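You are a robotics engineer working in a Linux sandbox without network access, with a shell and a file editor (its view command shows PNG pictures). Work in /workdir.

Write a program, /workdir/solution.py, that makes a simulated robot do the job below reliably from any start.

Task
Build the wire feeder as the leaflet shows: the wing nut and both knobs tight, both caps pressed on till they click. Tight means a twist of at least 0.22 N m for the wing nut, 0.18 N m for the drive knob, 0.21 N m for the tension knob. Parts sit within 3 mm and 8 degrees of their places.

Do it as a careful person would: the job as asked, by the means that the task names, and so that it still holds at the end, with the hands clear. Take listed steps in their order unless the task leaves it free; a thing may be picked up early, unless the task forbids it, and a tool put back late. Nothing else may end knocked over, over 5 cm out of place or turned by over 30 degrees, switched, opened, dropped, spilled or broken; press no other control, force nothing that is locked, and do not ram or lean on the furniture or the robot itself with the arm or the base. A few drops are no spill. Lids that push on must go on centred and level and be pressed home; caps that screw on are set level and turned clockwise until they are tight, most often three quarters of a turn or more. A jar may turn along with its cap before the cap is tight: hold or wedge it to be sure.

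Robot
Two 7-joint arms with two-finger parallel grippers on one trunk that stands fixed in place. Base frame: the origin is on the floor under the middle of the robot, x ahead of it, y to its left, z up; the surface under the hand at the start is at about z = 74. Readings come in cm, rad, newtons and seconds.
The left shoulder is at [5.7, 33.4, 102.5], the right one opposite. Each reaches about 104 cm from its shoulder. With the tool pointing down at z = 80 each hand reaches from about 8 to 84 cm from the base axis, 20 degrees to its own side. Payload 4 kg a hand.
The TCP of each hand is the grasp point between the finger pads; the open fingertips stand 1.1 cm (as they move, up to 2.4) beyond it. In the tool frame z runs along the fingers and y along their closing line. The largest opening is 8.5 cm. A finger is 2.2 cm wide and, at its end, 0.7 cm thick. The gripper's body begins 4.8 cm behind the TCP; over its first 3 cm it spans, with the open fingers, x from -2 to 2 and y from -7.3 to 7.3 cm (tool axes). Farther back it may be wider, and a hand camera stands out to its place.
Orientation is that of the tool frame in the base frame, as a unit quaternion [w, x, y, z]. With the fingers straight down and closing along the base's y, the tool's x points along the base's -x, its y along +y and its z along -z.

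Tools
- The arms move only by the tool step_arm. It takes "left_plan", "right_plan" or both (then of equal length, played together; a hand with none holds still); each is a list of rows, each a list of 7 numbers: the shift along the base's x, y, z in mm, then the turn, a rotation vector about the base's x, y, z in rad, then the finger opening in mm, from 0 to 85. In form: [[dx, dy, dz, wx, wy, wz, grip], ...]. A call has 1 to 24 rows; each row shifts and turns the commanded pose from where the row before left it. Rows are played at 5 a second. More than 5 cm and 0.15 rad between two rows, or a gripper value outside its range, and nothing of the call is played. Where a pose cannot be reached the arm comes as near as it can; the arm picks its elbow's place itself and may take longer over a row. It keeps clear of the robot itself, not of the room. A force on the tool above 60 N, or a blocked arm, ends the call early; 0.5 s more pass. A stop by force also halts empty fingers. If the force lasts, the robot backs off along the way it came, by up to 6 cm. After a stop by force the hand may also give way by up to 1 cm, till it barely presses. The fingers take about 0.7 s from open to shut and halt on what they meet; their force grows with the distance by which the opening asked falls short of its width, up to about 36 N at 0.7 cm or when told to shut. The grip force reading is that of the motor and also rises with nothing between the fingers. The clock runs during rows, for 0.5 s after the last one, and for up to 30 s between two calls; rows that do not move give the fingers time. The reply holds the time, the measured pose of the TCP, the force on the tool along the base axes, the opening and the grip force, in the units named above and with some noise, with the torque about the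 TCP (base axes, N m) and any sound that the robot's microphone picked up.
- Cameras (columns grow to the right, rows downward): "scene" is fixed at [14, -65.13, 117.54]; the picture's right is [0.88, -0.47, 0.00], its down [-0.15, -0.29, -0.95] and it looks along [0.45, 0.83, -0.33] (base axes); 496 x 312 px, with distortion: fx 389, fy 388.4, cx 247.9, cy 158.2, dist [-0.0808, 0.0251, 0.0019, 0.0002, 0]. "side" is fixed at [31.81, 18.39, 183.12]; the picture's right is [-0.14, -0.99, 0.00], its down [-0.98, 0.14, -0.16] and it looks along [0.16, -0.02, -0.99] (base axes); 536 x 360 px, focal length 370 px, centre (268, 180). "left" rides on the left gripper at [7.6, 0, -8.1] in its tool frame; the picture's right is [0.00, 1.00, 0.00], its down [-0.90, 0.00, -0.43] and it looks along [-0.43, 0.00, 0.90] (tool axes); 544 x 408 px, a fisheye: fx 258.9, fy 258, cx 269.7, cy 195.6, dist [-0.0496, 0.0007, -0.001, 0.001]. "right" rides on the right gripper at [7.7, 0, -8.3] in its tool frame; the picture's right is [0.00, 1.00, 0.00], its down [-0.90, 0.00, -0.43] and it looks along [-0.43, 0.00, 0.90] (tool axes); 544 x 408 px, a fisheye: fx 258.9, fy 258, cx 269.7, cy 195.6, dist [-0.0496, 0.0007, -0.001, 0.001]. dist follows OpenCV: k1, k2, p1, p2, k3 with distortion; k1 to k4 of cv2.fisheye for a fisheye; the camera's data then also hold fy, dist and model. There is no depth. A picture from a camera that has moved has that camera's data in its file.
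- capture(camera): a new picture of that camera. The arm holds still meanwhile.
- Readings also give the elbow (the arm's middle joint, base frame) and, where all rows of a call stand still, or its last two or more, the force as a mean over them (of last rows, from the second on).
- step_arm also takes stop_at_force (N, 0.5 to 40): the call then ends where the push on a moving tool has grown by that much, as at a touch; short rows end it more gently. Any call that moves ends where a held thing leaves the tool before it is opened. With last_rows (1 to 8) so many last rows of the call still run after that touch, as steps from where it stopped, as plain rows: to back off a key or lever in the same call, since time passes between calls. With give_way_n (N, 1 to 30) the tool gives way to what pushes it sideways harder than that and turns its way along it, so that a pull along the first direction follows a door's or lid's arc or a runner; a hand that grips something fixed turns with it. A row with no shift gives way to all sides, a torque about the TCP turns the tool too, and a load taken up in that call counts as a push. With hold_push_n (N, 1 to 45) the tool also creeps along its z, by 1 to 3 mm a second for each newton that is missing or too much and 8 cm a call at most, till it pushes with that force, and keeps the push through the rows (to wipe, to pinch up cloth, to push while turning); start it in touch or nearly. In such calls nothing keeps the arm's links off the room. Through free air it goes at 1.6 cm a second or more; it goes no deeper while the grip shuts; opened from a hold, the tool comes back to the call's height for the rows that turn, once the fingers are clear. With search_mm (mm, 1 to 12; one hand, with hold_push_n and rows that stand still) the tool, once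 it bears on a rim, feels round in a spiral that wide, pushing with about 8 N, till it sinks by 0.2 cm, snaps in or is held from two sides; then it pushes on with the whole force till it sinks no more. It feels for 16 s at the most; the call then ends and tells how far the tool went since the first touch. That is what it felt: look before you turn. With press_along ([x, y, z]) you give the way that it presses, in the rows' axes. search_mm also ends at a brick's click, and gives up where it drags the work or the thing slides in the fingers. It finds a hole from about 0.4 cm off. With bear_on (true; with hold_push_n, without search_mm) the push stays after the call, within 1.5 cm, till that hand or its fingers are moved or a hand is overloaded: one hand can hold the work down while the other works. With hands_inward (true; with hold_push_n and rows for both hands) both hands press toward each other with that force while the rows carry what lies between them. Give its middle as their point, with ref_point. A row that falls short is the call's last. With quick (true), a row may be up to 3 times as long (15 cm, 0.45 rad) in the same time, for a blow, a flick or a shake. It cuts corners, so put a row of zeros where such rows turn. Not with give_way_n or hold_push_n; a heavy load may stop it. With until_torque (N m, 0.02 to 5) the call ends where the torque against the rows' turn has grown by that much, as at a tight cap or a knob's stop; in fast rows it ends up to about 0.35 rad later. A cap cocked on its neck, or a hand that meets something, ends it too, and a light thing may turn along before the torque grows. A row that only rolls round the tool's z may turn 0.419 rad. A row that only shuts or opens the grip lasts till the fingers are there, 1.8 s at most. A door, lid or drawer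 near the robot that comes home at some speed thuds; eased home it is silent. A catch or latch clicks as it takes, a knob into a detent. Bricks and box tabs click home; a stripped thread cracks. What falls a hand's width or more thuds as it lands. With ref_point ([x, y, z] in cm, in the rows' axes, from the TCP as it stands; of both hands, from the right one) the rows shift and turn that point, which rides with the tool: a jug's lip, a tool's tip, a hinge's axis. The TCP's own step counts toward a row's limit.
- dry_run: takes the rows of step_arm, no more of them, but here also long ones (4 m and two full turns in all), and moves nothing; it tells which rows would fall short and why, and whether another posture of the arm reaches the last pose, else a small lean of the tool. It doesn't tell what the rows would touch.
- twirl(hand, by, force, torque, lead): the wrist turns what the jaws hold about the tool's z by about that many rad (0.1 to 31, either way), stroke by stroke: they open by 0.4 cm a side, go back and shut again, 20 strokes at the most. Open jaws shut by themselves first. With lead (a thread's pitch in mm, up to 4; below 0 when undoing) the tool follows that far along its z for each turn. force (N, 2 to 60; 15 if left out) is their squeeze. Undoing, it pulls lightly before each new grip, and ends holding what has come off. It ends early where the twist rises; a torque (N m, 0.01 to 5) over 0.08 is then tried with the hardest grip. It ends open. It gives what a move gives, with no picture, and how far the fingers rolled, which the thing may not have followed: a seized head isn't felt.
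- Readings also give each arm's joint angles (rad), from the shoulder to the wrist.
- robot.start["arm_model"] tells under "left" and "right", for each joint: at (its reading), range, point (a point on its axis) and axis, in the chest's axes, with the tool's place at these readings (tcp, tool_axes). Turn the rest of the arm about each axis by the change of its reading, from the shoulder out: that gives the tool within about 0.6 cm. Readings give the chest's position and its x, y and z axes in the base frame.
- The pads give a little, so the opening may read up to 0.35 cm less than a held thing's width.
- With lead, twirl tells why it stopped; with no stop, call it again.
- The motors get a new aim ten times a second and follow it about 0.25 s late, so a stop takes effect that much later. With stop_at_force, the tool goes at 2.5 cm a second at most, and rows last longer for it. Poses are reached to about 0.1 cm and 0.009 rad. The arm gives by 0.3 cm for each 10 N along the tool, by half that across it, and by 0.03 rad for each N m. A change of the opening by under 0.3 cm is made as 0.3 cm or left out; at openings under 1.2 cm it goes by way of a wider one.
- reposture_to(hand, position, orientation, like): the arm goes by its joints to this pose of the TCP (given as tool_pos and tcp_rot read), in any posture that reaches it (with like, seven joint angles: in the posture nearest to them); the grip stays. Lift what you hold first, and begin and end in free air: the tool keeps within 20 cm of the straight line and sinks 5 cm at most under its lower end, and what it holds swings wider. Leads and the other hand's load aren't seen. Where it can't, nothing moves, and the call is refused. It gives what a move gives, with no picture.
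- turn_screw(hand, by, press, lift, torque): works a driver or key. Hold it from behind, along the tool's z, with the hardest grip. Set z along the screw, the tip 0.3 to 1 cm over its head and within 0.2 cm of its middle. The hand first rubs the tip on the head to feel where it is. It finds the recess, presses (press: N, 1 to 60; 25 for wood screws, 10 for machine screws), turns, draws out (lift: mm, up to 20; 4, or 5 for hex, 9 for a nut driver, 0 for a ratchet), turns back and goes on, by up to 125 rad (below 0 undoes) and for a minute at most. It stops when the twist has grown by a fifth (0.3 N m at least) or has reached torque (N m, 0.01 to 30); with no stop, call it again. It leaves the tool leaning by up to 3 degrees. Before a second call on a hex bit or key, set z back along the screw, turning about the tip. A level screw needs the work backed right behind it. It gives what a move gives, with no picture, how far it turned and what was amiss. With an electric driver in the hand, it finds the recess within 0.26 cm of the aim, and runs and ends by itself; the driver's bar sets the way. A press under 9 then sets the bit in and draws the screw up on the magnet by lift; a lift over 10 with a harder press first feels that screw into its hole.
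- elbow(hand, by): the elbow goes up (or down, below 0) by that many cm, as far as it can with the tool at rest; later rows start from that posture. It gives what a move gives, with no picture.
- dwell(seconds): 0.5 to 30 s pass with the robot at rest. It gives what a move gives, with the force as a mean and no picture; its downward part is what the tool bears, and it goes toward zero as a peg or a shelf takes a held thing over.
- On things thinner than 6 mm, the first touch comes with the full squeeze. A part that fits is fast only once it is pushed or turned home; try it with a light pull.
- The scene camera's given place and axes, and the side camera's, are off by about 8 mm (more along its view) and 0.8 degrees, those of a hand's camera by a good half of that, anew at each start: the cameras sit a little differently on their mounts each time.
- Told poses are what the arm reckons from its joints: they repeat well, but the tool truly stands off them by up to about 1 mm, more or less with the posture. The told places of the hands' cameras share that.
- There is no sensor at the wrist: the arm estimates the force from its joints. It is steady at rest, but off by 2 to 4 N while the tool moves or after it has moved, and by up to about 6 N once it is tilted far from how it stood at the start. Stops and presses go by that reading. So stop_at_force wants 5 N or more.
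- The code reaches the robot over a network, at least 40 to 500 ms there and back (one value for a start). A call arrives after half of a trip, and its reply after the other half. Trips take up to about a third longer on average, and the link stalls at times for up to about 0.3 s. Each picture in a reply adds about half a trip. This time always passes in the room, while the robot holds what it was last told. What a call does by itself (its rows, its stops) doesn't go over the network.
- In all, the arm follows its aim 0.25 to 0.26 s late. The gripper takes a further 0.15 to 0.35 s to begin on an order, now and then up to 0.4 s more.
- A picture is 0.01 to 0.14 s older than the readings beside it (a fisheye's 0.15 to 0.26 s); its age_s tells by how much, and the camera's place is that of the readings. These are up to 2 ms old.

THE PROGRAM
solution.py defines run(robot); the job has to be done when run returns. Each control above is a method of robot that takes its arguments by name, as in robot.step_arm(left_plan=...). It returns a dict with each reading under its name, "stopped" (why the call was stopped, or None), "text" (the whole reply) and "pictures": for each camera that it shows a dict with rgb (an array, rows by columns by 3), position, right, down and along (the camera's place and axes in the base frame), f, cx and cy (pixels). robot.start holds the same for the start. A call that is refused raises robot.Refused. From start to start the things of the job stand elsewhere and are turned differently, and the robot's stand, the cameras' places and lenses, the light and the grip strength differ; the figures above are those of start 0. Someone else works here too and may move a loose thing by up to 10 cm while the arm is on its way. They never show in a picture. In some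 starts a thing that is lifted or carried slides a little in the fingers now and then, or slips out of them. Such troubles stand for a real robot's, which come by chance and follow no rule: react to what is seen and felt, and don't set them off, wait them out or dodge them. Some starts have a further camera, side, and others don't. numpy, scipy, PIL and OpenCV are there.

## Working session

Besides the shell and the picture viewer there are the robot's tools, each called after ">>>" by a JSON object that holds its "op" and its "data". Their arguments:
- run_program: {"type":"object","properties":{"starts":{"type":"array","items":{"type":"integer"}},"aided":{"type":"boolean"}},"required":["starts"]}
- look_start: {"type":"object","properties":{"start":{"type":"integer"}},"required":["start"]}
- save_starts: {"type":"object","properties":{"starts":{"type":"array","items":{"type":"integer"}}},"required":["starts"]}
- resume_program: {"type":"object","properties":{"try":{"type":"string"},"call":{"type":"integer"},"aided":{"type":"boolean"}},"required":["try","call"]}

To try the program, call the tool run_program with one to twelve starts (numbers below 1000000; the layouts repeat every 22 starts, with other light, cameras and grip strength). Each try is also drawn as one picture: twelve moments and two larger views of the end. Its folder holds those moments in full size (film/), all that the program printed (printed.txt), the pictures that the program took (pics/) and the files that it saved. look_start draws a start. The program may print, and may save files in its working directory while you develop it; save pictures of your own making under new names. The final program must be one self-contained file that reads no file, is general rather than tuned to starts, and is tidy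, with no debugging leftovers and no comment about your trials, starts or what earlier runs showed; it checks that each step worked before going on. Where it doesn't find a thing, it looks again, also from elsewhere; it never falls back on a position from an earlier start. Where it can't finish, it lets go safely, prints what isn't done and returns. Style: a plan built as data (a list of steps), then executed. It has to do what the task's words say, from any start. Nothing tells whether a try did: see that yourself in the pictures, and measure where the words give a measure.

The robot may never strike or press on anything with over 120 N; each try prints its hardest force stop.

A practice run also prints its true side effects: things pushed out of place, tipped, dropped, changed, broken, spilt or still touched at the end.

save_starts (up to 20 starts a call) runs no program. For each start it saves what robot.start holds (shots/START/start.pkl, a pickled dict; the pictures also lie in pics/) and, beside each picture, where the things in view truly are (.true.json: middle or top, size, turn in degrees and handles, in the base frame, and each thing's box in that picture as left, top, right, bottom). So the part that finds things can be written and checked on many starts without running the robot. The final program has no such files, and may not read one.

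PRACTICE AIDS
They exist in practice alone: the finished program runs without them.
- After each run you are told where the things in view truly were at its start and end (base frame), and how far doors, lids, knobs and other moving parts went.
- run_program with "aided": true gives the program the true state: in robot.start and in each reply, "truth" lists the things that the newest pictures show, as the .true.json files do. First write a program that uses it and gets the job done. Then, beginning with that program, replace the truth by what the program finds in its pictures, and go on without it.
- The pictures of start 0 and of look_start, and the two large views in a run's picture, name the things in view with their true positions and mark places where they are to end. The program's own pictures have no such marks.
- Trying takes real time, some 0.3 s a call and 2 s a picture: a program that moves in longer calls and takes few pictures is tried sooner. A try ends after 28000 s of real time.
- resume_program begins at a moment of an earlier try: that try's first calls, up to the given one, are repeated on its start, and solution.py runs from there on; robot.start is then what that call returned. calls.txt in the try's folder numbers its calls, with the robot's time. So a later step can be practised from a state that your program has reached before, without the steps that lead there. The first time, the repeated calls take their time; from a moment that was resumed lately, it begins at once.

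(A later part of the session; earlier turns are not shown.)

```bash
cd /workdir; ls; wc -l src/*; cat dev/mk.sh; cat dev/ed.py; cat src/a_head.py src/b_shapes.py
```

```text
__pycache__
data
dev
dump.py
dump.txt
pics
runs
shots
solution.py
src
start0
   63 src/a_head.py
  283 src/b_shapes.py
  322 src/c_vision.py
  195 src/d_bench.py
  204 src/e_hand.py
  242 src/f_plan.py
  377 src/g_build.py
  107 src/z_debug.py
 1793 total
#!/bin/bash
cd /workdir; if [ "$1" = final ]; then cat src/[a-y]_*.py > solution.py; else cat src/*.py ${1:+dev/h_$1.py} > solution.py; fi; python3 -m py_compile solution.py && wc -l solution.py
import re
def sub(f,a,b,n=1):
    f='/workdir/src/'+f+'.py'; s=open(f).read(); assert a in s,(f,a); open(f,'w').write(s.replace(a,b,n))
def span(f,a,b,new):
    f='/workdir/src/'+f+'.py'; s=open(f).read(); i=s.index(a); j=s.index(b,i+1) if b else len(s); open(f,'w').write(s[:i]+new+s[j:])
"""Builds the wire feeder of the leaflet from the loose parts on the table.

Lengths are in cm, forces in N, torques in N m and angles in degrees. A pose is a 4 x 4 matrix.
"""
from collections import Counter
from dataclasses import dataclass, replace
from functools import cached_property, lru_cache
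from itertools import groupby, islice

import cv2
import numpy as np
from scipy.ndimage import gaussian_filter1d, maximum_filter1d
from scipy.optimize import least_squares, linear_sum_assignment
from scipy.spatial import ConvexHull
from scipy.spatial.transform import Rotation

TABLE = 74.0          # height of the table top
PLATE = 4.8           # height of the feeder's top plate over the table


class Trouble(Exception):
    """A step did not work out as it should."""


# ---------------------------------------------------------------- poses

def shift(x=0.0, y=0.0, z=0.0):
    pose = np.eye(4)
    pose[:3, 3] = x, y, z
    return pose


def turn(x=0.0, y=0.0, z=0.0):
    """A turn by this rotation vector."""
    pose = np.eye(4)
    pose[:3, :3] = cv2.Rodrigues(np.radians([x, y, z]))[0]
    return pose


def inverse(pose):
    return np.linalg.inv(pose)


def carried(pose, points):
    return np.asarray(points) @ pose[:3, :3].T + pose[:3, 3]


def heading(pose):
    """The turn about the vertical of a pose whose y axis is level."""
    return np.degrees(np.arctan2(-pose[0, 1], pose[1, 1]))


def wrapped(angle, period=360):
    return (angle + period / 2) % period - period / 2


def length(vector):
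    return np.linalg.norm(vector, axis=-1)


def unit(vector):
    return vector / (length(vector)[..., None] + 1e-12)


# ---------------------------------------------------------------- shapes

def ring(radius, z, x=0.0, y=0.0):
    angle = np.radians(np.arange(0, 360, 12))
    return np.c_[x + radius * np.cos(angle), y + radius * np.sin(angle), np.full(len(angle), z)]


def turned(*profile, at=(0.0, 0.0)):
    """Corners of a solid of revolution; the profile lists (radius, height)."""
    return np.vstack([ring(radius, z, *at) for radius, z in profile])


def cylinder(radius, bottom, top, at=(0.0, 0.0)):
    return turned((radius, bottom), (radius, top), at=at)


def prism(outline, bottom, top):
    return np.array([(x, y, z) for z in (bottom, top) for x, y in outline], float)


def box(xs, ys, zs):
    return prism([(x, y) for x in xs for y in ys], *zs)


def square(side, z):
    return np.array([(-1, -1, 0), (1, -1, 0), (1, 1, 0), (-1, 1, 0)]) * side / 2 + (0, 0, z)


class Shape:
    """Convex solids, each given by its corners, with loops (rims of holes) drawn on their faces.

    A loop runs anticlockwise when seen from outside.
    """

    def __init__(self, solids, loops=(), spacing=0.15):
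        self.solids, self.loops, self.spacing = solids, loops, spacing
        self.corners = np.vstack(solids)
        self.middle = (self.corners.min(0) + self.corners.max(0)) / 2
        self.size = np.sort(np.ptp(self.corners, axis=0))[::-1]
        self.hulls = [ConvexHull(solid) for solid in solids]
        self.planes = [np.unique(hull.equations.round(6), axis=0) for hull in self.hulls]

    def contains(self, points):
        return np.any([(points @ p[:, :3].T + p[:, 3]).max(1) < -0.01 for p in self.planes], axis=0)

    def hides(self, points, eye, margin=-0.02):
        """Which points lie behind this shape, grown by the margin, as seen from the eye."""
        hidden = np.zeros(len(points), bool)
        for planes in self.planes:
            outside = points @ planes[:, :3].T + planes[:, 3] - margin
            rate = (eye - points) @ planes[:, :3].T + 1e-12
            crossing = -outside / rate
            enter = np.where(rate < 0, crossing, 0).max(1).clip(0)
            hidden |= enter < np.where(rate > 0, crossing, 1).min(1).clip(None, 1)
        return hidden

    def along_lines(self, lines):
        samples = []
        for a, b, *normals in lines:
            count = max(1, round(length(b - a) / self.spacing))
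            samples += [(a + (b - a) * (i + 0.5) / count, unit(b - a), *normals) for i in range(count)]
        return np.array(samples).reshape(-1, 4, 3)

    @cached_property
    def wires(self):
        """For each solid: points along its edges, with their directions and the normals of the two faces."""
        wires = []
        for hull in self.hulls:
            normals = hull.equations[:, :3]
            wires.append(self.along_lines([(*hull.points[np.delete(hull.simplices[i], k)], normals[i], normals[j])
                                           for i, others in enumerate(hull.neighbors) for k, j in enumerate(others)
                                           if i < j and normals[i] @ normals[j] < 0.9999]))
        return wires

    @cached_property
    def skins(self):
        """For each solid: its corners and points along its edges."""
        return [np.vstack([solid, wire[:, 0]]) if len(solid) < 30 else solid for solid, wire in zip(self.solids, self.wires)]

    @cached_property
    def edges(self):
        """The wires that lie on the outside and the loops, with marks for sharp edges and for loops."""
        lines = []
        for loop in self.loops:
            normal = unit(np.cross(loop[1] - loop[0], loop[2] - loop[1]))
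            lines += [(a, b, normal, normal) for a, b in zip(loop, np.roll(loop, 1, 0))]
        point, along, first, second = np.vstack([*self.wires, self.along_lines(lines)]).transpose(1, 0, 2)
        step, cosine = 0.05 * (first - second), (first * second).sum(1)
        flush = (self.contains(point + step) | self.contains(point - step)) & (cosine < 0.5)
        flush &= ~self.contains(point + 0.05 * (first + second))
        keep = ~flush & ~self.contains(point)
        return point[keep], along[keep], first[keep], second[keep], cosine[keep] < 0.75, cosine[keep] > 0.9999

    def outline(self, eye):
        """Points and directions of the edges that show from the eye, and which of them belong to loops."""
        point, along, first, second, sharp, looped = self.edges
        sight = eye - point
        facing = (sight * first).sum(1) > 0, (sight * second).sum(1) > 0
        shown = np.flatnonzero(np.where(sharp | looped, facing[0] | facing[1], facing[0] != facing[1]))
        shown = shown[~self.hides(point[shown], eye)]
        return point[shown], along[shown], looped[shown]


ANY_WAY, ALONG_Y, ALONG_X = tuple(range(0, 360, 15)), (0, 180), (90, 270)     # yaws of the tool over a hold


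@dataclass(frozen=True)
class Hold:
    """A place where the fingers may take a part."""
    width: float          # between the fingers
    tip: float            # height of the fingertips over what the part rests on
    yaws: tuple = ANY_WAY
    at: tuple = (0, 0)
    asides: tuple = (0,)  # how far the part may sit from the middle of the pads
    steep: float = 60     # the hand's pitch at which the pads' lower corners have come right under the place


@dataclass(eq=False)
class Part:
    """A part in its own frame: z runs up its bore from the face that it rests on."""
    name: str
    shape: Shape
    tint: tuple           # its colour: logarithms of red over green and of blue over green
    holds: list           # it is fitted by the first; the others serve to move it on the table
    period: int           # it looks the same after this turn about z; 0 if it is round
    tumbles: tuple        # the other ways in which it can lie: its tilt, and its roll about its own z

    def resting(self, attitude):
        """The part, turned like this and set on a surface at height 0."""
        return shift(z=-self.foot(attitude)) @ attitude

    def tipped(self, tilt, roll):
        """The part at rest with its top tipped toward -x."""
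        return self.resting(turn(y=-tilt) @ turn(z=roll))

    @cached_property
    def attitudes(self):
        """The ways in which it can lie on a level surface; upright comes first."""
        return [self.tipped(*tumble) for tumble in ((0, 0), *self.tumbles)]

    @cached_property
    def leanings(self):
        """The ways in which it can lean or lie on other things."""
        tilts = range(30, max(tilt for tilt, _ in self.tumbles), 30)
        leans = [(tilt, roll) for roll in range(0, self.period or 1, 90) for tilt in tilts
                 if all(length(np.subtract(tumble, (tilt, roll))) > 12 for tumble in self.tumbles)]
        return [self.tipped(*lean) for lean in leans] + [shift(z=height) for height in (0.8, 1.6, 2.4)]

    def attitude_near(self, pose):
        return max(self.attitudes, key=lambda attitude: attitude[2, :3] @ pose[2, :3])

    def attitude_of(self, pose):
        """How the part lies at this pose, whatever its place and heading."""
        x, y = pose[:2, 2]
        yaw = heading(pose) if np.hypot(x, y) < 0.1 else np.degrees(np.arctan2(-y, -x))
        return self.resting(turn(z=-yaw) @ shift(*-pose[:3, 3]) @ pose)

    def foot(self, pose):
        return carried(pose, self.shape.corners)[:, 2].min()

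    def middle(self, pose):
        return carried(pose, self.shape.middle)


def washer_shape(radius, height, bore, *more):
    loops = [ring(r, height) for r in (bore, *more)] + [ring(r, 0)[::-1] for r in (bore, *more)]
    return Shape([cylinder(radius, 0, height)], loops)


def knob_shape(stem, head, neck, height, bore):
    return Shape([cylinder(stem, 0, neck), cylinder(head, neck, height)], [ring(bore, height), ring(bore, 0)[::-1]])


def cap_shape(radius, height, bore):
    dome = turned((radius, 0), (radius, height - 0.35), (0.85 * radius, height - 0.17), (0.5 * radius, height - 0.04),
                  (0.1, height))
    return Shape([dome], [ring(bore, 0)[::-1]])


def guide_shape(*spout):
    """A block with a round spout; its profile lists (radius, x)."""
    tube = carried(shift(z=1.6) @ turn(y=90), turned(*spout))
    return Shape([box((-1.1, 1.1), (-0.8, 0.8), (0, 2.6)), tube], [square(0.85, 0)[::-1]])


def wing_nut_shape():
    wing = prism([(0.7, 0.1), (0.8, 0.1), (1.8, 1.05), (1.8, 1.8), (1.6, 2.0), (1.3, 2.0), (0.7, 1.1)], -0.15, 0.15)
    wings = [carried(turn(z=angle) @ turn(x=90), wing) for angle in (90, -90)]
    return Shape([cylinder(0.8, 0, 1.1), *wings], [ring(0.43, 1.1), ring(0.43, 0)[::-1]], 0.1)


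def arm_shape():
    """The origin lies in the hole for the stud; the hole for the pivot pin lies along -x."""
    bar = prism([(-9.8, -0.8), (-9.5, -1.1), (0.8, -1.1), (1.1, -0.8), (1.1, 0.8), (0.8, 1.1), (-9.5, 1.1),
                 (-9.8, 0.8)], 0, 1)
    tab = prism([(-6.7, -1.1), (-5.5, -3.8), (-4.9, -4.3), (-4.1, -4.3), (-3.5, -3.8), (-2.3, -1.1)], 0, 1)
    return Shape([bar, tab, cylinder(0.5, 1, 3, at=(-4.5, -3.3))], [ring(0.44, 1), ring(0.44, 1, x=-8.7)], 0.25)


def spool_shape():
    solids = [cylinder(5, 0, 0.4), cylinder(4.4, 0.4, 4), cylinder(5, 4, 4.4), cylinder(1.7, 4.4, 5.8)]
    return Shape(solids, [ring(4.2, 4.4), ring(2.2, 4.4), ring(0.85, 5.8)], 0.4)


def roll_shape():
    return Shape([turned((1.48, 0), (1.48, 1.1), (1.42, 1.2))], [square(0.85, 1.2), square(0.85, 0)[::-1]], 0.1)


ON_EDGE = ((90, 0),)
CAP_TUMBLES = ((90, 0), (180, 0))
KNOB_TUMBLES = ((66, 0), (90, 0), (180, 0))
GUIDE_TUMBLES = ((90, 90), (90, -90), (180, 0))
NUT_TUMBLES = ((90, 0), (90, 19), (90, -19), (123, 0), (180, 0))

DISC = Part('brake disc', washer_shape(2.2, 1.0, 0.85), (0.34, -0.33), [Hold(4.4, 0.15)], 0, ON_EDGE)
SPOOL = Part('spool', spool_shape(), (0.04, -0.04), [Hold(3.4, 4.65)], 0, ON_EDGE)
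WASHER = Part('spool washer', washer_shape(1.8, 1.0, 0.48), (-0.57, -0.43), [Hold(3.6, 0.15)], 0, ON_EDGE)
SPRING = Part('brake spring', washer_shape(0.86, 2.0, 0.67), (0.05, -0.08), [Hold(1.75, 0.5)], 0, ON_EDGE)
WING_NUT = Part('wing nut', wing_nut_shape(), (0.03, -0.06), [Hold(1.6, 0.3, ALONG_X)], 180, NUT_TUMBLES)
INLET = Part('inlet guide', guide_shape((0.3, -1.1), (0.75, -2.5)), (0.02, -0.07),
             [Hold(1.6, 1.0, ALONG_Y), Hold(3.6, 0.6, ALONG_X, (-0.7, 0))], 360, (*GUIDE_TUMBLES, (90, 180)))
OUTLET = Part('outlet guide', guide_shape((0.5, 1.1), (0.5, 2.1), (0.25, 2.9)), (0.2, -0.7),
              [Hold(1.6, 1.0, ALONG_Y), Hold(4.0, 0.6, ALONG_X, (0.9, 0))], 360, (*GUIDE_TUMBLES, (90, 0)))
SPACER = Part('shaft spacer', washer_shape(1.1, 1.0, 0.66), (-0.19, 0.34), [Hold(2.2, 0.15)], 0, ON_EDGE)
ROLL = Part('drive roll', roll_shape(), (0.0, 0.0), [Hold(3.0, 0.15)], 90, ON_EDGE)
DRIVE_KNOB = Part('drive knob', knob_shape(0.72, 1.3, 1.4, 2.8, 0.37), (0.0, 0.0), [Hold(2.6, 1.3)], 0, KNOB_TUMBLES)
ARM = Part('pressure arm', arm_shape(), (0.21, -1.0),
           [Hold(2.2, 0.15, ALONG_Y, (-0.5, 0)), Hold(2.2, 0.15, ALONG_Y, (-8.3, 0)),
            Hold(1.0, 1.3, at=(-4.5, -3.3))], 360, ((90, 90), (158, 90)))
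ROLLER = Part('pressure roller', washer_shape(1.45, 1.2, 0.57, 1.19), (0.3, -0.08),
              [Hold(2.9, 0.15, asides=(0.7, -0.7))], 0, ON_EDGE)
PIVOT_CAP = Part('pivot cap', cap_shape(1.0, 1.55, 0.4), (-0.05, 0.05), [Hold(2.0, 0.15)], 0, CAP_TUMBLES)
ROLLER_CAP = Part('roller cap', cap_shape(0.85, 1.4, 0.5), (-0.74, 0.0), [Hold(1.7, 0.15)], 0, CAP_TUMBLES)
TENSION_KNOB = Part('tension knob', knob_shape(0.85, 1.6, 1.55, 3.0, 0.45), (0.9, -0.09), [Hold(3.2, 1.4)], 0, KNOB_TUMBLES)
PARTS = (DISC, SPOOL, WASHER, SPRING, WING_NUT, INLET, OUTLET, SPACER, ROLL, DRIVE_KNOB, ARM, ROLLER, PIVOT_CAP,
         ROLLER_CAP, TENSION_KNOB)

# The feeder's frame: the origin is in the middle of its top plate, and the wire runs along x.
SPINDLE, INLET_PEG, OUTLET_PEG = (-7.5, 0), (2.8, 0), (11.2, 0)
SHAFT, PIVOT_PIN, ROLLER_PIN, STUD = (7.0, -1.55), (2.8, 4.85), (7.0, 1.55), (11.5, 4.85)
TOP_PLATE = Shape([box((-13.78, 13.78), (-6.97, 6.97), (-0.01, 0))], spacing=0.7)
PINS = Shape([cylinder(0.77, 0, 6.7, SPINDLE), cylinder(0.39, 6.7, 11.2, SPINDLE), cylinder(0.6, 0, 1, SHAFT),
              cylinder(0.4, 1, 3.3, SHAFT), cylinder(0.4, 0, 1.9, PIVOT_PIN), cylinder(0.38, 0, 2.4, STUD),
              box((2.4, 3.2), (-0.4, 0.4), (0, 0.85)), box((10.8, 11.6), (-0.4, 0.4), (0, 0.85))], spacing=0.3)
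HOUSING = Shape([box((-14, 14), (-7.2, 7.2), (-PLATE, 0))], spacing=1.0)


def fingertip(opening):
    """How far the fingertips stand beyond the TCP; they swing on links as they open."""
    return np.sqrt(5.71 ** 2 - (opening / 2 - 0.55) ** 2) - 3.25


@lru_cache(maxsize=None)
def finger_shape(opening):
    """Both fingers with their links, in the tool frame."""
    inner, tip = opening / 2, fingertip(opening)
    pad = np.vstack([box((-1.1, 1.1), (inner, inner + 0.75), (tip - 1, tip)),
                     box((-1.1, 1.1), (inner, inner + 1.4), (tip - 3.8, tip - 1))])
    link = np.vstack([box((-1.4, 1.4), (inner, inner + 2.3), (tip - 4.6, tip - 3.8)),
                      box((-1.9, 1.9), (1, min(7.3, inner + 4.6)), (-7.5, -5.8))])
    return Shape([solid * (1, side, 1) for solid in (pad, link) for side in (1, -1)], spacing=0.4)


def pad_edges(opening):
    """Points and directions of those edges of the finger pads that stand out in a hand's picture."""
    inner, tip = opening / 2, fingertip(opening)
    path = np.array([(-1, inner, tip - 3.2), (-1, inner, tip), (1, inner, tip), (1, inner + 0.75, tip)])
    samples = [((a + (b - a) * part) * (1, side, 1), unit(b - a) * (1, side, 1))
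               for side in (1, -1) for a, b in zip(path, path[1:]) for part in np.linspace(0.25, 0.75, 6)]
    return np.array(samples).transpose(1, 0, 2)


PALM = Shape([box((-2, 2), (-4.3, 4.3), (-10, -4.8))])
HAND = Shape([*PALM.solids, box((-4, 4), (-4, 4), (-31, -10)), box((-5.6, -2), (-3, 3), (-11.8, -8.2)),
              box((2, 9.6), (-1.6, 1.6), (-11.5, -7.5)), box((2, 7.6), (-4.5, 4.5), (-16, -13.8))], spacing=1.0)


@lru_cache(maxsize=None)
def hand_points(opening):
    """Points all over the hand, in the tool frame."""
    palm = [(x, y, -4.8) for x in np.linspace(-2, 2, 9) for y in np.linspace(-4, 4, 17)]
    return np.vstack([*finger_shape(opening).skins, *HAND.skins, palm])
```

```bash
cd /workdir; cat src/c_vision.py
```

```text
# ---------------------------------------------------------------- vision

WOOD_TINT = np.array([0.18, -0.31])     # the table is the colour reference in every picture
FINGER_ROW = 225                        # the gripper fills the picture below this row
SLIDE, LIFT, SPIN, LEAN = (0, 1), (2,), (5,), (3, 4)     # freedoms of a fit


def nudge(change):
    return shift(*change[:3]) @ turn(*change[3:])


def nudged(pose, change, pivot):
    """The pose, moved by a shift and a turn (base axes) about the pivot."""
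    return shift(*pivot) @ nudge(change) @ shift(*-pivot) @ pose


class View:
    """A picture of a hand's fisheye camera, with the tool's pose and opening at that moment."""

    def __init__(self, picture, tool, opening, mount):
        self.rgb, self.tool, self.opening = np.asarray(picture['rgb']), tool, opening
        self.focal, self.centre = np.array([picture['f'], picture['fy']]), np.array([picture['cx'], picture['cy']])
        self.dist = np.array(picture['dist'], float)
        axes = np.transpose([picture[key] for key in ('right', 'down', 'along')])
        self.told = shift(*picture['position'])
        self.told[:3, :3] = Rotation.from_matrix(axes).as_matrix()
        self.bodies, self.plate, self.covered, self.foreign = (), None, None, None
        self.mounted(mount)

    def mounted(self, mount):
        """Corrects the told place of the camera by how it sits on its mount."""
        self.camera = self.told @ nudge(mount)
        self.eye = self.camera[:3, 3]
        return self

    def project(self, points):
        local = (np.asarray(points) - self.eye) @ self.camera[:3, :3]
        radius = length(local[..., :2]) + 1e-12
        angle = np.arctan2(radius, local[..., 2])
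        bent = angle * np.polyval([*self.dist[::-1], 1], angle ** 2)
        return local[..., :2] * (bent / radius)[..., None] * self.focal + self.centre

    def back_project(self, pixel, z):
        flat = cv2.fisheye.undistortPoints(((pixel - self.centre) / self.focal)[None, None], np.eye(3), self.dist)
        ray = self.camera[:3, :3] @ [*flat[0, 0], 1]
        return self.eye + ray * (z - self.eye[2]) / min(ray[2], -0.01)

    def scale(self, point):
        """Pixels to a centimetre."""
        return self.focal[0] / length(point - self.eye)

    def in_frame(self, pixels, last_row=400):
        row = pixels[..., 1]
        return (length(pixels - self.centre) < 0.98 * self.focal[0]) & (row > 3) & (row < last_row)

    @staticmethod
    def sample(image, pixels):
        pixels = pixels.astype(np.float32)
        return cv2.remap(image, pixels[..., 0], pixels[..., 1], cv2.INTER_LINEAR)

    @cached_property
    def tones(self):
        """For each pixel: its tint, and its brightness over the table's, as logarithms."""
        smooth = cv2.GaussianBlur(self.rgb.astype(np.float32), (0, 0), 0.8)
        red, green, blue = np.log(smooth + 6).transpose(2, 0, 1)
        tones = np.dstack([red - green, blue - green, green])
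        wood = (length(tones[..., :2] - WOOD_TINT) < 0.2) & (green > 3.8) & (smooth[..., 0] < 245)
        if wood.sum() > 500:
            tones -= np.median(tones[wood], axis=0) - (*WOOD_TINT, 0)
        glaring = (smooth[..., 0] > 245) & (smooth[..., 2] < 238) & (tones[..., 1] < -0.08)
        tones[glaring, 0] = tones[glaring, 0].clip(WOOD_TINT[0])
        glaring &= smooth[..., 1] > 245
        tones[glaring, 1] = tones[glaring, 1].clip(None, WOOD_TINT[1])
        return tones

    @cached_property
    def things(self):
        """1 where the picture shows something other than bare table."""
        differs = length((self.tones[..., :2] - WOOD_TINT) / (0.09, 0.14)) > 1
        return cv2.morphologyEx(differs.astype(np.uint8), cv2.MORPH_OPEN, np.ones((2, 2)))

    @cached_property
    def slopes(self):
        smooth = cv2.GaussianBlur(np.log(self.rgb.astype(np.float32) + 30), (0, 0), 0.7)
        mixed = np.dstack([smooth.mean(2), 1.5 * (smooth[..., 0] - smooth[..., 1]), 1.5 * (smooth[..., 2] - smooth[..., 1])])
        return [cv2.Sobel(mixed, cv2.CV_32F, *order, scale=1 / 8) for order in ((1, 0), (0, 1))]

    @cached_property
    def light(self):
        return (self.rgb.astype(np.float32) / 255) ** 2.2

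    def pixels_and_normals(self, pose, point, along):
        pixel = self.project(carried(pose, point))
        return pixel, unit(self.project(carried(pose, point + 0.01 * along)) - pixel)[:, ::-1] * (1, -1)

    def edges_of(self, shape, pose, others=()):
        """The shape's edge points that show, with their pixels, their normals in the picture and their loop marks."""
        point, along, looped = shape.outline(carried(inverse(pose), self.eye))
        pixel, normal = self.pixels_and_normals(pose, point, along)
        point, shown = carried(pose, point), self.in_frame(pixel)
        for other, place in [(finger_shape(round(self.opening, 1)), self.tool), (PALM, self.tool), *others]:
            back = inverse(place)
            shown &= ~other.hides(carried(back, point), carried(back, self.eye), 0.1)
        return point[shown], pixel[shown], normal[shown], looped[shown]

    def edge_strength(self, pixel, normal, offsets=np.zeros((1, 2))):
        """How clearly, from 0 to 1, each of these edge points shows in the picture at each offset."""
        dx, dy = (self.sample(slope, pixel + offsets[:, None]) for slope in self.slopes)
        nx, ny = normal[:, :1], normal[:, 1:]
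        across = (length(dx * nx + dy * ny) - length(dy * nx - dx * ny)).clip(0)
        return across / (across + 0.035)

    def support(self, shape, pose):
        """How much of the shape's edges the picture shows."""
        _, pixel, normal, _ = self.edges_of(shape, pose)
        return self.edge_strength(pixel, normal).sum() if len(pixel) else 0.0

    def nearest_edges(self, pixel, normal, reach):
        """Where the picture's edges cross these normals, and which ones were found."""
        steps = np.arange(-reach - 1.5, reach + 1.51, 0.25)
        line = pixel[:, None] + normal[:, None] * steps[:, None]
        tangent = normal[:, None, ::-1] * (1, -1)
        profile = sum(self.sample(self.light, line + side * tangent) for side in (-0.7, 0, 0.7)) / 3
        slope = length(gaussian_filter1d(profile, 2.5, axis=1, order=1)) * 4
        left, middle, right = slope[:, 5:-7], slope[:, 6:-6], slope[:, 7:-5]
        peaks = (middle >= left) & (middle > right)
        best = (peaks * middle / (1 + (steps[6:-6] / reach) ** 2)).argmax(1)
        left, middle, right, found = (a[np.arange(len(pixel)), best] for a in (left, middle, right, peaks))
        offset = steps[6:-6][best] + 0.125 * ((left - right) / (left - 2 * middle + right - 1e-9)).clip(-1, 1)
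        return pixel + normal * offset[:, None], found & (middle > 0.03 * profile.mean((1, 2)) + 0.002)

    def fit(self, shape, pose, freedoms, others=(), reaches=(3, 2, 1.5, 1.5), stiffness=0.3):
        """Moves the shape by these freedoms till its edges lie on the picture's."""
        basis = np.eye(6)[list(freedoms)] * (1, 1, 1, 20, 20, 20)
        start, total = pose, np.zeros(len(basis))
        pivot = carried(pose, shape.middle)
        for reach in reaches:
            point, pixel, normal, _ = self.edges_of(shape, pose, others)
            if len(point) < 8:
                break
            target, found = self.nearest_edges(pixel, normal, reach)
            error = ((target - pixel) * normal).sum(1)
            moved = [self.project(carried(nudged(np.eye(4), 0.01 * row, pivot), point)) for row in basis]
            rates = np.transpose([((m - pixel) * normal).sum(1) / 0.01 for m in moved])
            step = np.zeros(len(basis))
            for _ in range(6):
                weight = found / (1 + ((error - rates @ step) / (0.3 * reach)) ** 2)
                step = np.linalg.solve(rates.T * weight @ rates + stiffness * np.eye(len(basis)),
                                       rates.T * weight @ error - stiffness * total)
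            total += step
            pose = nudged(start, total @ basis, pivot)
        return pose

    def silhouette(self, shape, pose):
        mask = np.zeros(self.rgb.shape[:2], np.uint8)
        for skin in shape.skins:
            hull = cv2.convexHull((self.project(carried(pose, skin)) * 16).astype(np.int32))
            cv2.fillConvexPoly(mask, hull, 1, shift=4)
        return mask

    def likeness(self, part, pose, others=()):
        """From 0 to 1: how well the part's edges and colour agree with the picture."""
        _, pixel, normal, looped = self.edges_of(part.shape, pose, others)
        inside = self.silhouette(part.shape, pose)
        for other, place in [(finger_shape(round(self.opening, 1)), self.tool), *others]:
            inside &= 1 - self.silhouette(other, place)
        inside = cv2.erode(inside, np.ones((3, 3))) > 0
        if len(pixel) < 8 or inside.sum() < 8:
            return 0.0
        strength = self.edge_strength(pixel, normal)[0]
        clarity = np.sqrt(strength.mean() * strength[looped if looped.sum() > 8 else slice(None)].mean())
        return clarity * tint_match(part, self.tones[inside][:, :2].mean(0))

    def stands_out(self, part, pose):
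        """From 0 to 1: how well the part fills a patch of something foreign that has bare ground round it."""
        inside = self.silhouette(part.shape, pose) > 0
        if not inside.any():
            return 0.0
        gap = cv2.distanceTransform(1 - inside.astype(np.uint8), cv2.DIST_L2, 3)
        around = (gap > 1.5) & (gap < 2.5 + 0.4 * self.scale(pose[:3, 3]))
        filled, crowded = (self.foreign[area].sum() / max((~self.covered[area]).sum(), 0.5 * area.sum(), 1)
                           for area in (inside, around))
        return np.sqrt(filled) * (1 - crowded)

    def search(self, shape, poses, radius, others=(), keep=3):
        """Slides the shape over the picture from each pose; gives the likeliest poses."""
        results = []
        for pose in poses:
            _, pixel, normal, _ = self.edges_of(shape, pose, others)
            if len(pixel) < 8:
                continue
            middle = carried(pose, shape.middle)
            reach = radius * self.scale(middle)
            steps = np.linspace(-reach, reach, 2 * min(13, int(reach / 1.2) + 1) + 1)
            offsets = np.dstack(np.meshgrid(steps, steps)).reshape(-1, 2)
            every = len(pixel) // 60 + 1
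            strength = self.edge_strength(pixel[::every], normal[::every], offsets).mean(1)
            moved = self.back_project(self.project(middle) + offsets[strength.argmax()], middle[2])
            results.append((strength.max(), shift(*moved - middle) @ pose))
        return [pose for _, pose in sorted(results, key=lambda result: -result[0])[:keep]]

    def covered_by(self, bodies):
        """Where these bodies or the fingers are, or nearly."""
        masks = [self.silhouette(*body) for body in [(finger_shape(round(self.opening, 1)), self.tool), *bodies]]
        return cv2.dilate(np.max(masks, axis=0), np.ones((7, 7))) > 0

    def among(self, feeder, bodies):
        """Tells the view where the feeder and the known bodies are. Whatever else shows on the table or on the
        top plate is foreign."""
        self.bodies = [(HOUSING, feeder), *bodies]
        self.plate = cv2.erode(self.silhouette(TOP_PLATE, feeder), np.ones((5, 5))) > 0
        self.covered = self.covered_by(bodies) | self.covered_by(self.bodies[:1]) & ~self.plate
        self.foreign = (self.things > 0) & ~self.covered
        free = self.plate & ~self.covered
        if free.any():
            tones = self.tones - np.median(self.tones[free], axis=0)
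            marked = (length(tones[..., :2]) > 0.1) | (abs(tones[..., 2]) > 0.35)
            marked |= np.hypot(*map(length, self.slopes)) > 0.03
            self.foreign[free] = without_holes(marked & self.plate, 4 * self.scale(feeder[:3, 3]) ** 2)[free]
        return self

    def screens(self, part, pose, radius=0.0):
        """The known bodies that may hide some of the part, if it is within the radius of this pose."""
        sight, reach = np.array([part.middle(pose), self.eye]), part.shape.size[0] / 2 + radius
        taller = [(shape, place, carried(inverse(place), sight)) for shape, place in self.bodies
                  if carried(place, shape.corners)[:, 2].max() > part.foot(pose) + 0.3]
        return [(shape, place) for shape, place, (middle, eye) in taller if shape.hides(middle[None], eye, reach)[0]]

    def score(self, part, pose):
        return self.likeness(part, pose, self.screens(part, pose)) * self.stands_out(part, pose)

    def match(self, part, spot, attitude, radius):
        """The best score and pose for the part lying near the spot in this attitude, turned any way."""
        period = part.period if abs(attitude[2, 2]) > 0.99 else 360
        level = shift(z=ground_under(spot)) @ attitude
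        spot = self.back_project(self.project(spot), part.middle(level)[2])
        poses = [turn(z=yaw) @ level for yaw in np.arange(0, period or 1, min(15, 80 / part.shape.size[0]))]
        poses = [shift(*spot - part.middle(pose)) @ pose for pose in poses]
        others = self.screens(part, poses[0], radius)
        fits = [self.fit(part.shape, pose, SLIDE + SPIN if period else SLIDE, others)
                for pose in self.search(part.shape, poses, radius, others)]
        return best_of((self.score(part, pose), pose) for pose in fits)

    def patches(self):
        return (without_holes(self.foreign, 120) & ~self.covered).astype(np.uint8)

    def sighting(self, pixel, inside):
        """The view, and the place, area and tint of the patch that it shows at this pixel."""
        spot = self.back_project(np.array(pixel, float), TABLE + 1 + PLATE * self.plate[int(pixel[1]), int(pixel[0])])
        return self, spot, inside.sum() / self.scale(spot) ** 2, self.tones[inside & self.foreign][:, :2].mean(0)

    def blobs(self):
        """A sighting of each patch that has bare ground all round it."""
        count, labels, stats, middles = cv2.connectedComponentsWithStats(self.patches())
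        for label in range(1, count):
            if 30 < stats[label, cv2.CC_STAT_AREA] < 20000 and self.foreign[labels == label].any():
                if self.in_frame(np.argwhere(labels == label)[:, ::-1], 300).all():
                    yield self.sighting(middles[label], labels == label)

    def bulges(self):
        """A sighting of each bulge of a patch: that is how a part shows that touches something else."""
        depth = cv2.GaussianBlur(cv2.distanceTransform(self.patches(), cv2.DIST_L2, 5), (0, 0), 1)
        for row, column in np.argwhere((depth == cv2.dilate(depth, np.ones((9, 9)))) & (depth > 3)).tolist():
            inside = cv2.circle(np.zeros_like(self.things), (column, row), int(depth[row, column] + 1), 1, -1) > 0
            if self.in_frame(np.array([column, row]), 300) and self.foreign[inside].any():
                yield self.sighting((column, row), inside)


def without_holes(mask, area):
    """The mask with its cracks closed and its holes up to this area filled."""
    closed = cv2.morphologyEx(mask.astype(np.uint8), cv2.MORPH_CLOSE, np.ones((3, 3)))
    _, labels, stats, _ = cv2.connectedComponentsWithStats(1 - closed, connectivity=4)
    return (closed > 0) | (stats[labels, cv2.CC_STAT_AREA] < area)


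def ground_under(point):
    return TABLE + PLATE * (point[2] > TABLE + PLATE + 0.3)


def best_of(results):
    return max(results, key=lambda result: result[0], default=(0.0, None))


def tint_match(part, tint):
    """From 0 to 1: whether this tint may be the part's, which glare can pale."""
    own = np.array(part.tint)
    strength = np.clip(tint @ own / (own @ own + 1e-6), 0.55, 1.25)
    return float(np.exp(-(length(tint - strength * own) / (0.2 + 0.1 * length(own))) ** 4))


def calibrate(views, feeder):
    """Finds how the camera sits on its mount, and the feeder's pose, from the top plate and the finger pads."""
    values = np.zeros(10)
    spread = np.array([0.3, 0.3, 0.4, 0.3, 0.3, 0.3, 1, 1, 0.02, 2])

    def placed(values):
        return feeder @ shift(*values[6:9]) @ turn(z=values[9])

    def errors(values):
        pose = placed(values)
        misses = np.concatenate([
            ((view.mounted(values[:6]).project(carried(pose if on_plate else view.tool, point)) - target) * normal).sum(1)
            for view, on_plate, point, target, normal in matches]) / (0.3 * reach)
        return np.r_[np.sign(misses) * np.sqrt(np.log1p(misses ** 2)), values / spread]

    for stage, reach in enumerate((14, 8, 4, 3, 2, 1.5)):
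        matches, pose = [], placed(values)
        for view in views:
            view.mounted(values[:6])
            point, pixel, normal, _ = view.edges_of(TOP_PLATE, pose, [(PINS, pose)])
            seen = [(True, carried(inverse(pose), point), pixel, normal, reach)]
            if stage > 2:
                point, along = pad_edges(view.opening)
                seen.append((False, point, *view.pixels_and_normals(view.tool, point, along), 1.5 * reach))
            for on_plate, point, pixel, normal, within in seen:
                if len(point):
                    target, found = view.nearest_edges(pixel, normal, within)
                    matches.append((view, on_plate, point[found], target[found], normal[found]))
        values = least_squares(errors, values, x_scale=spread, ftol=1e-4).x
    return values[:6], placed(values), np.median(np.abs(errors(values)))
```

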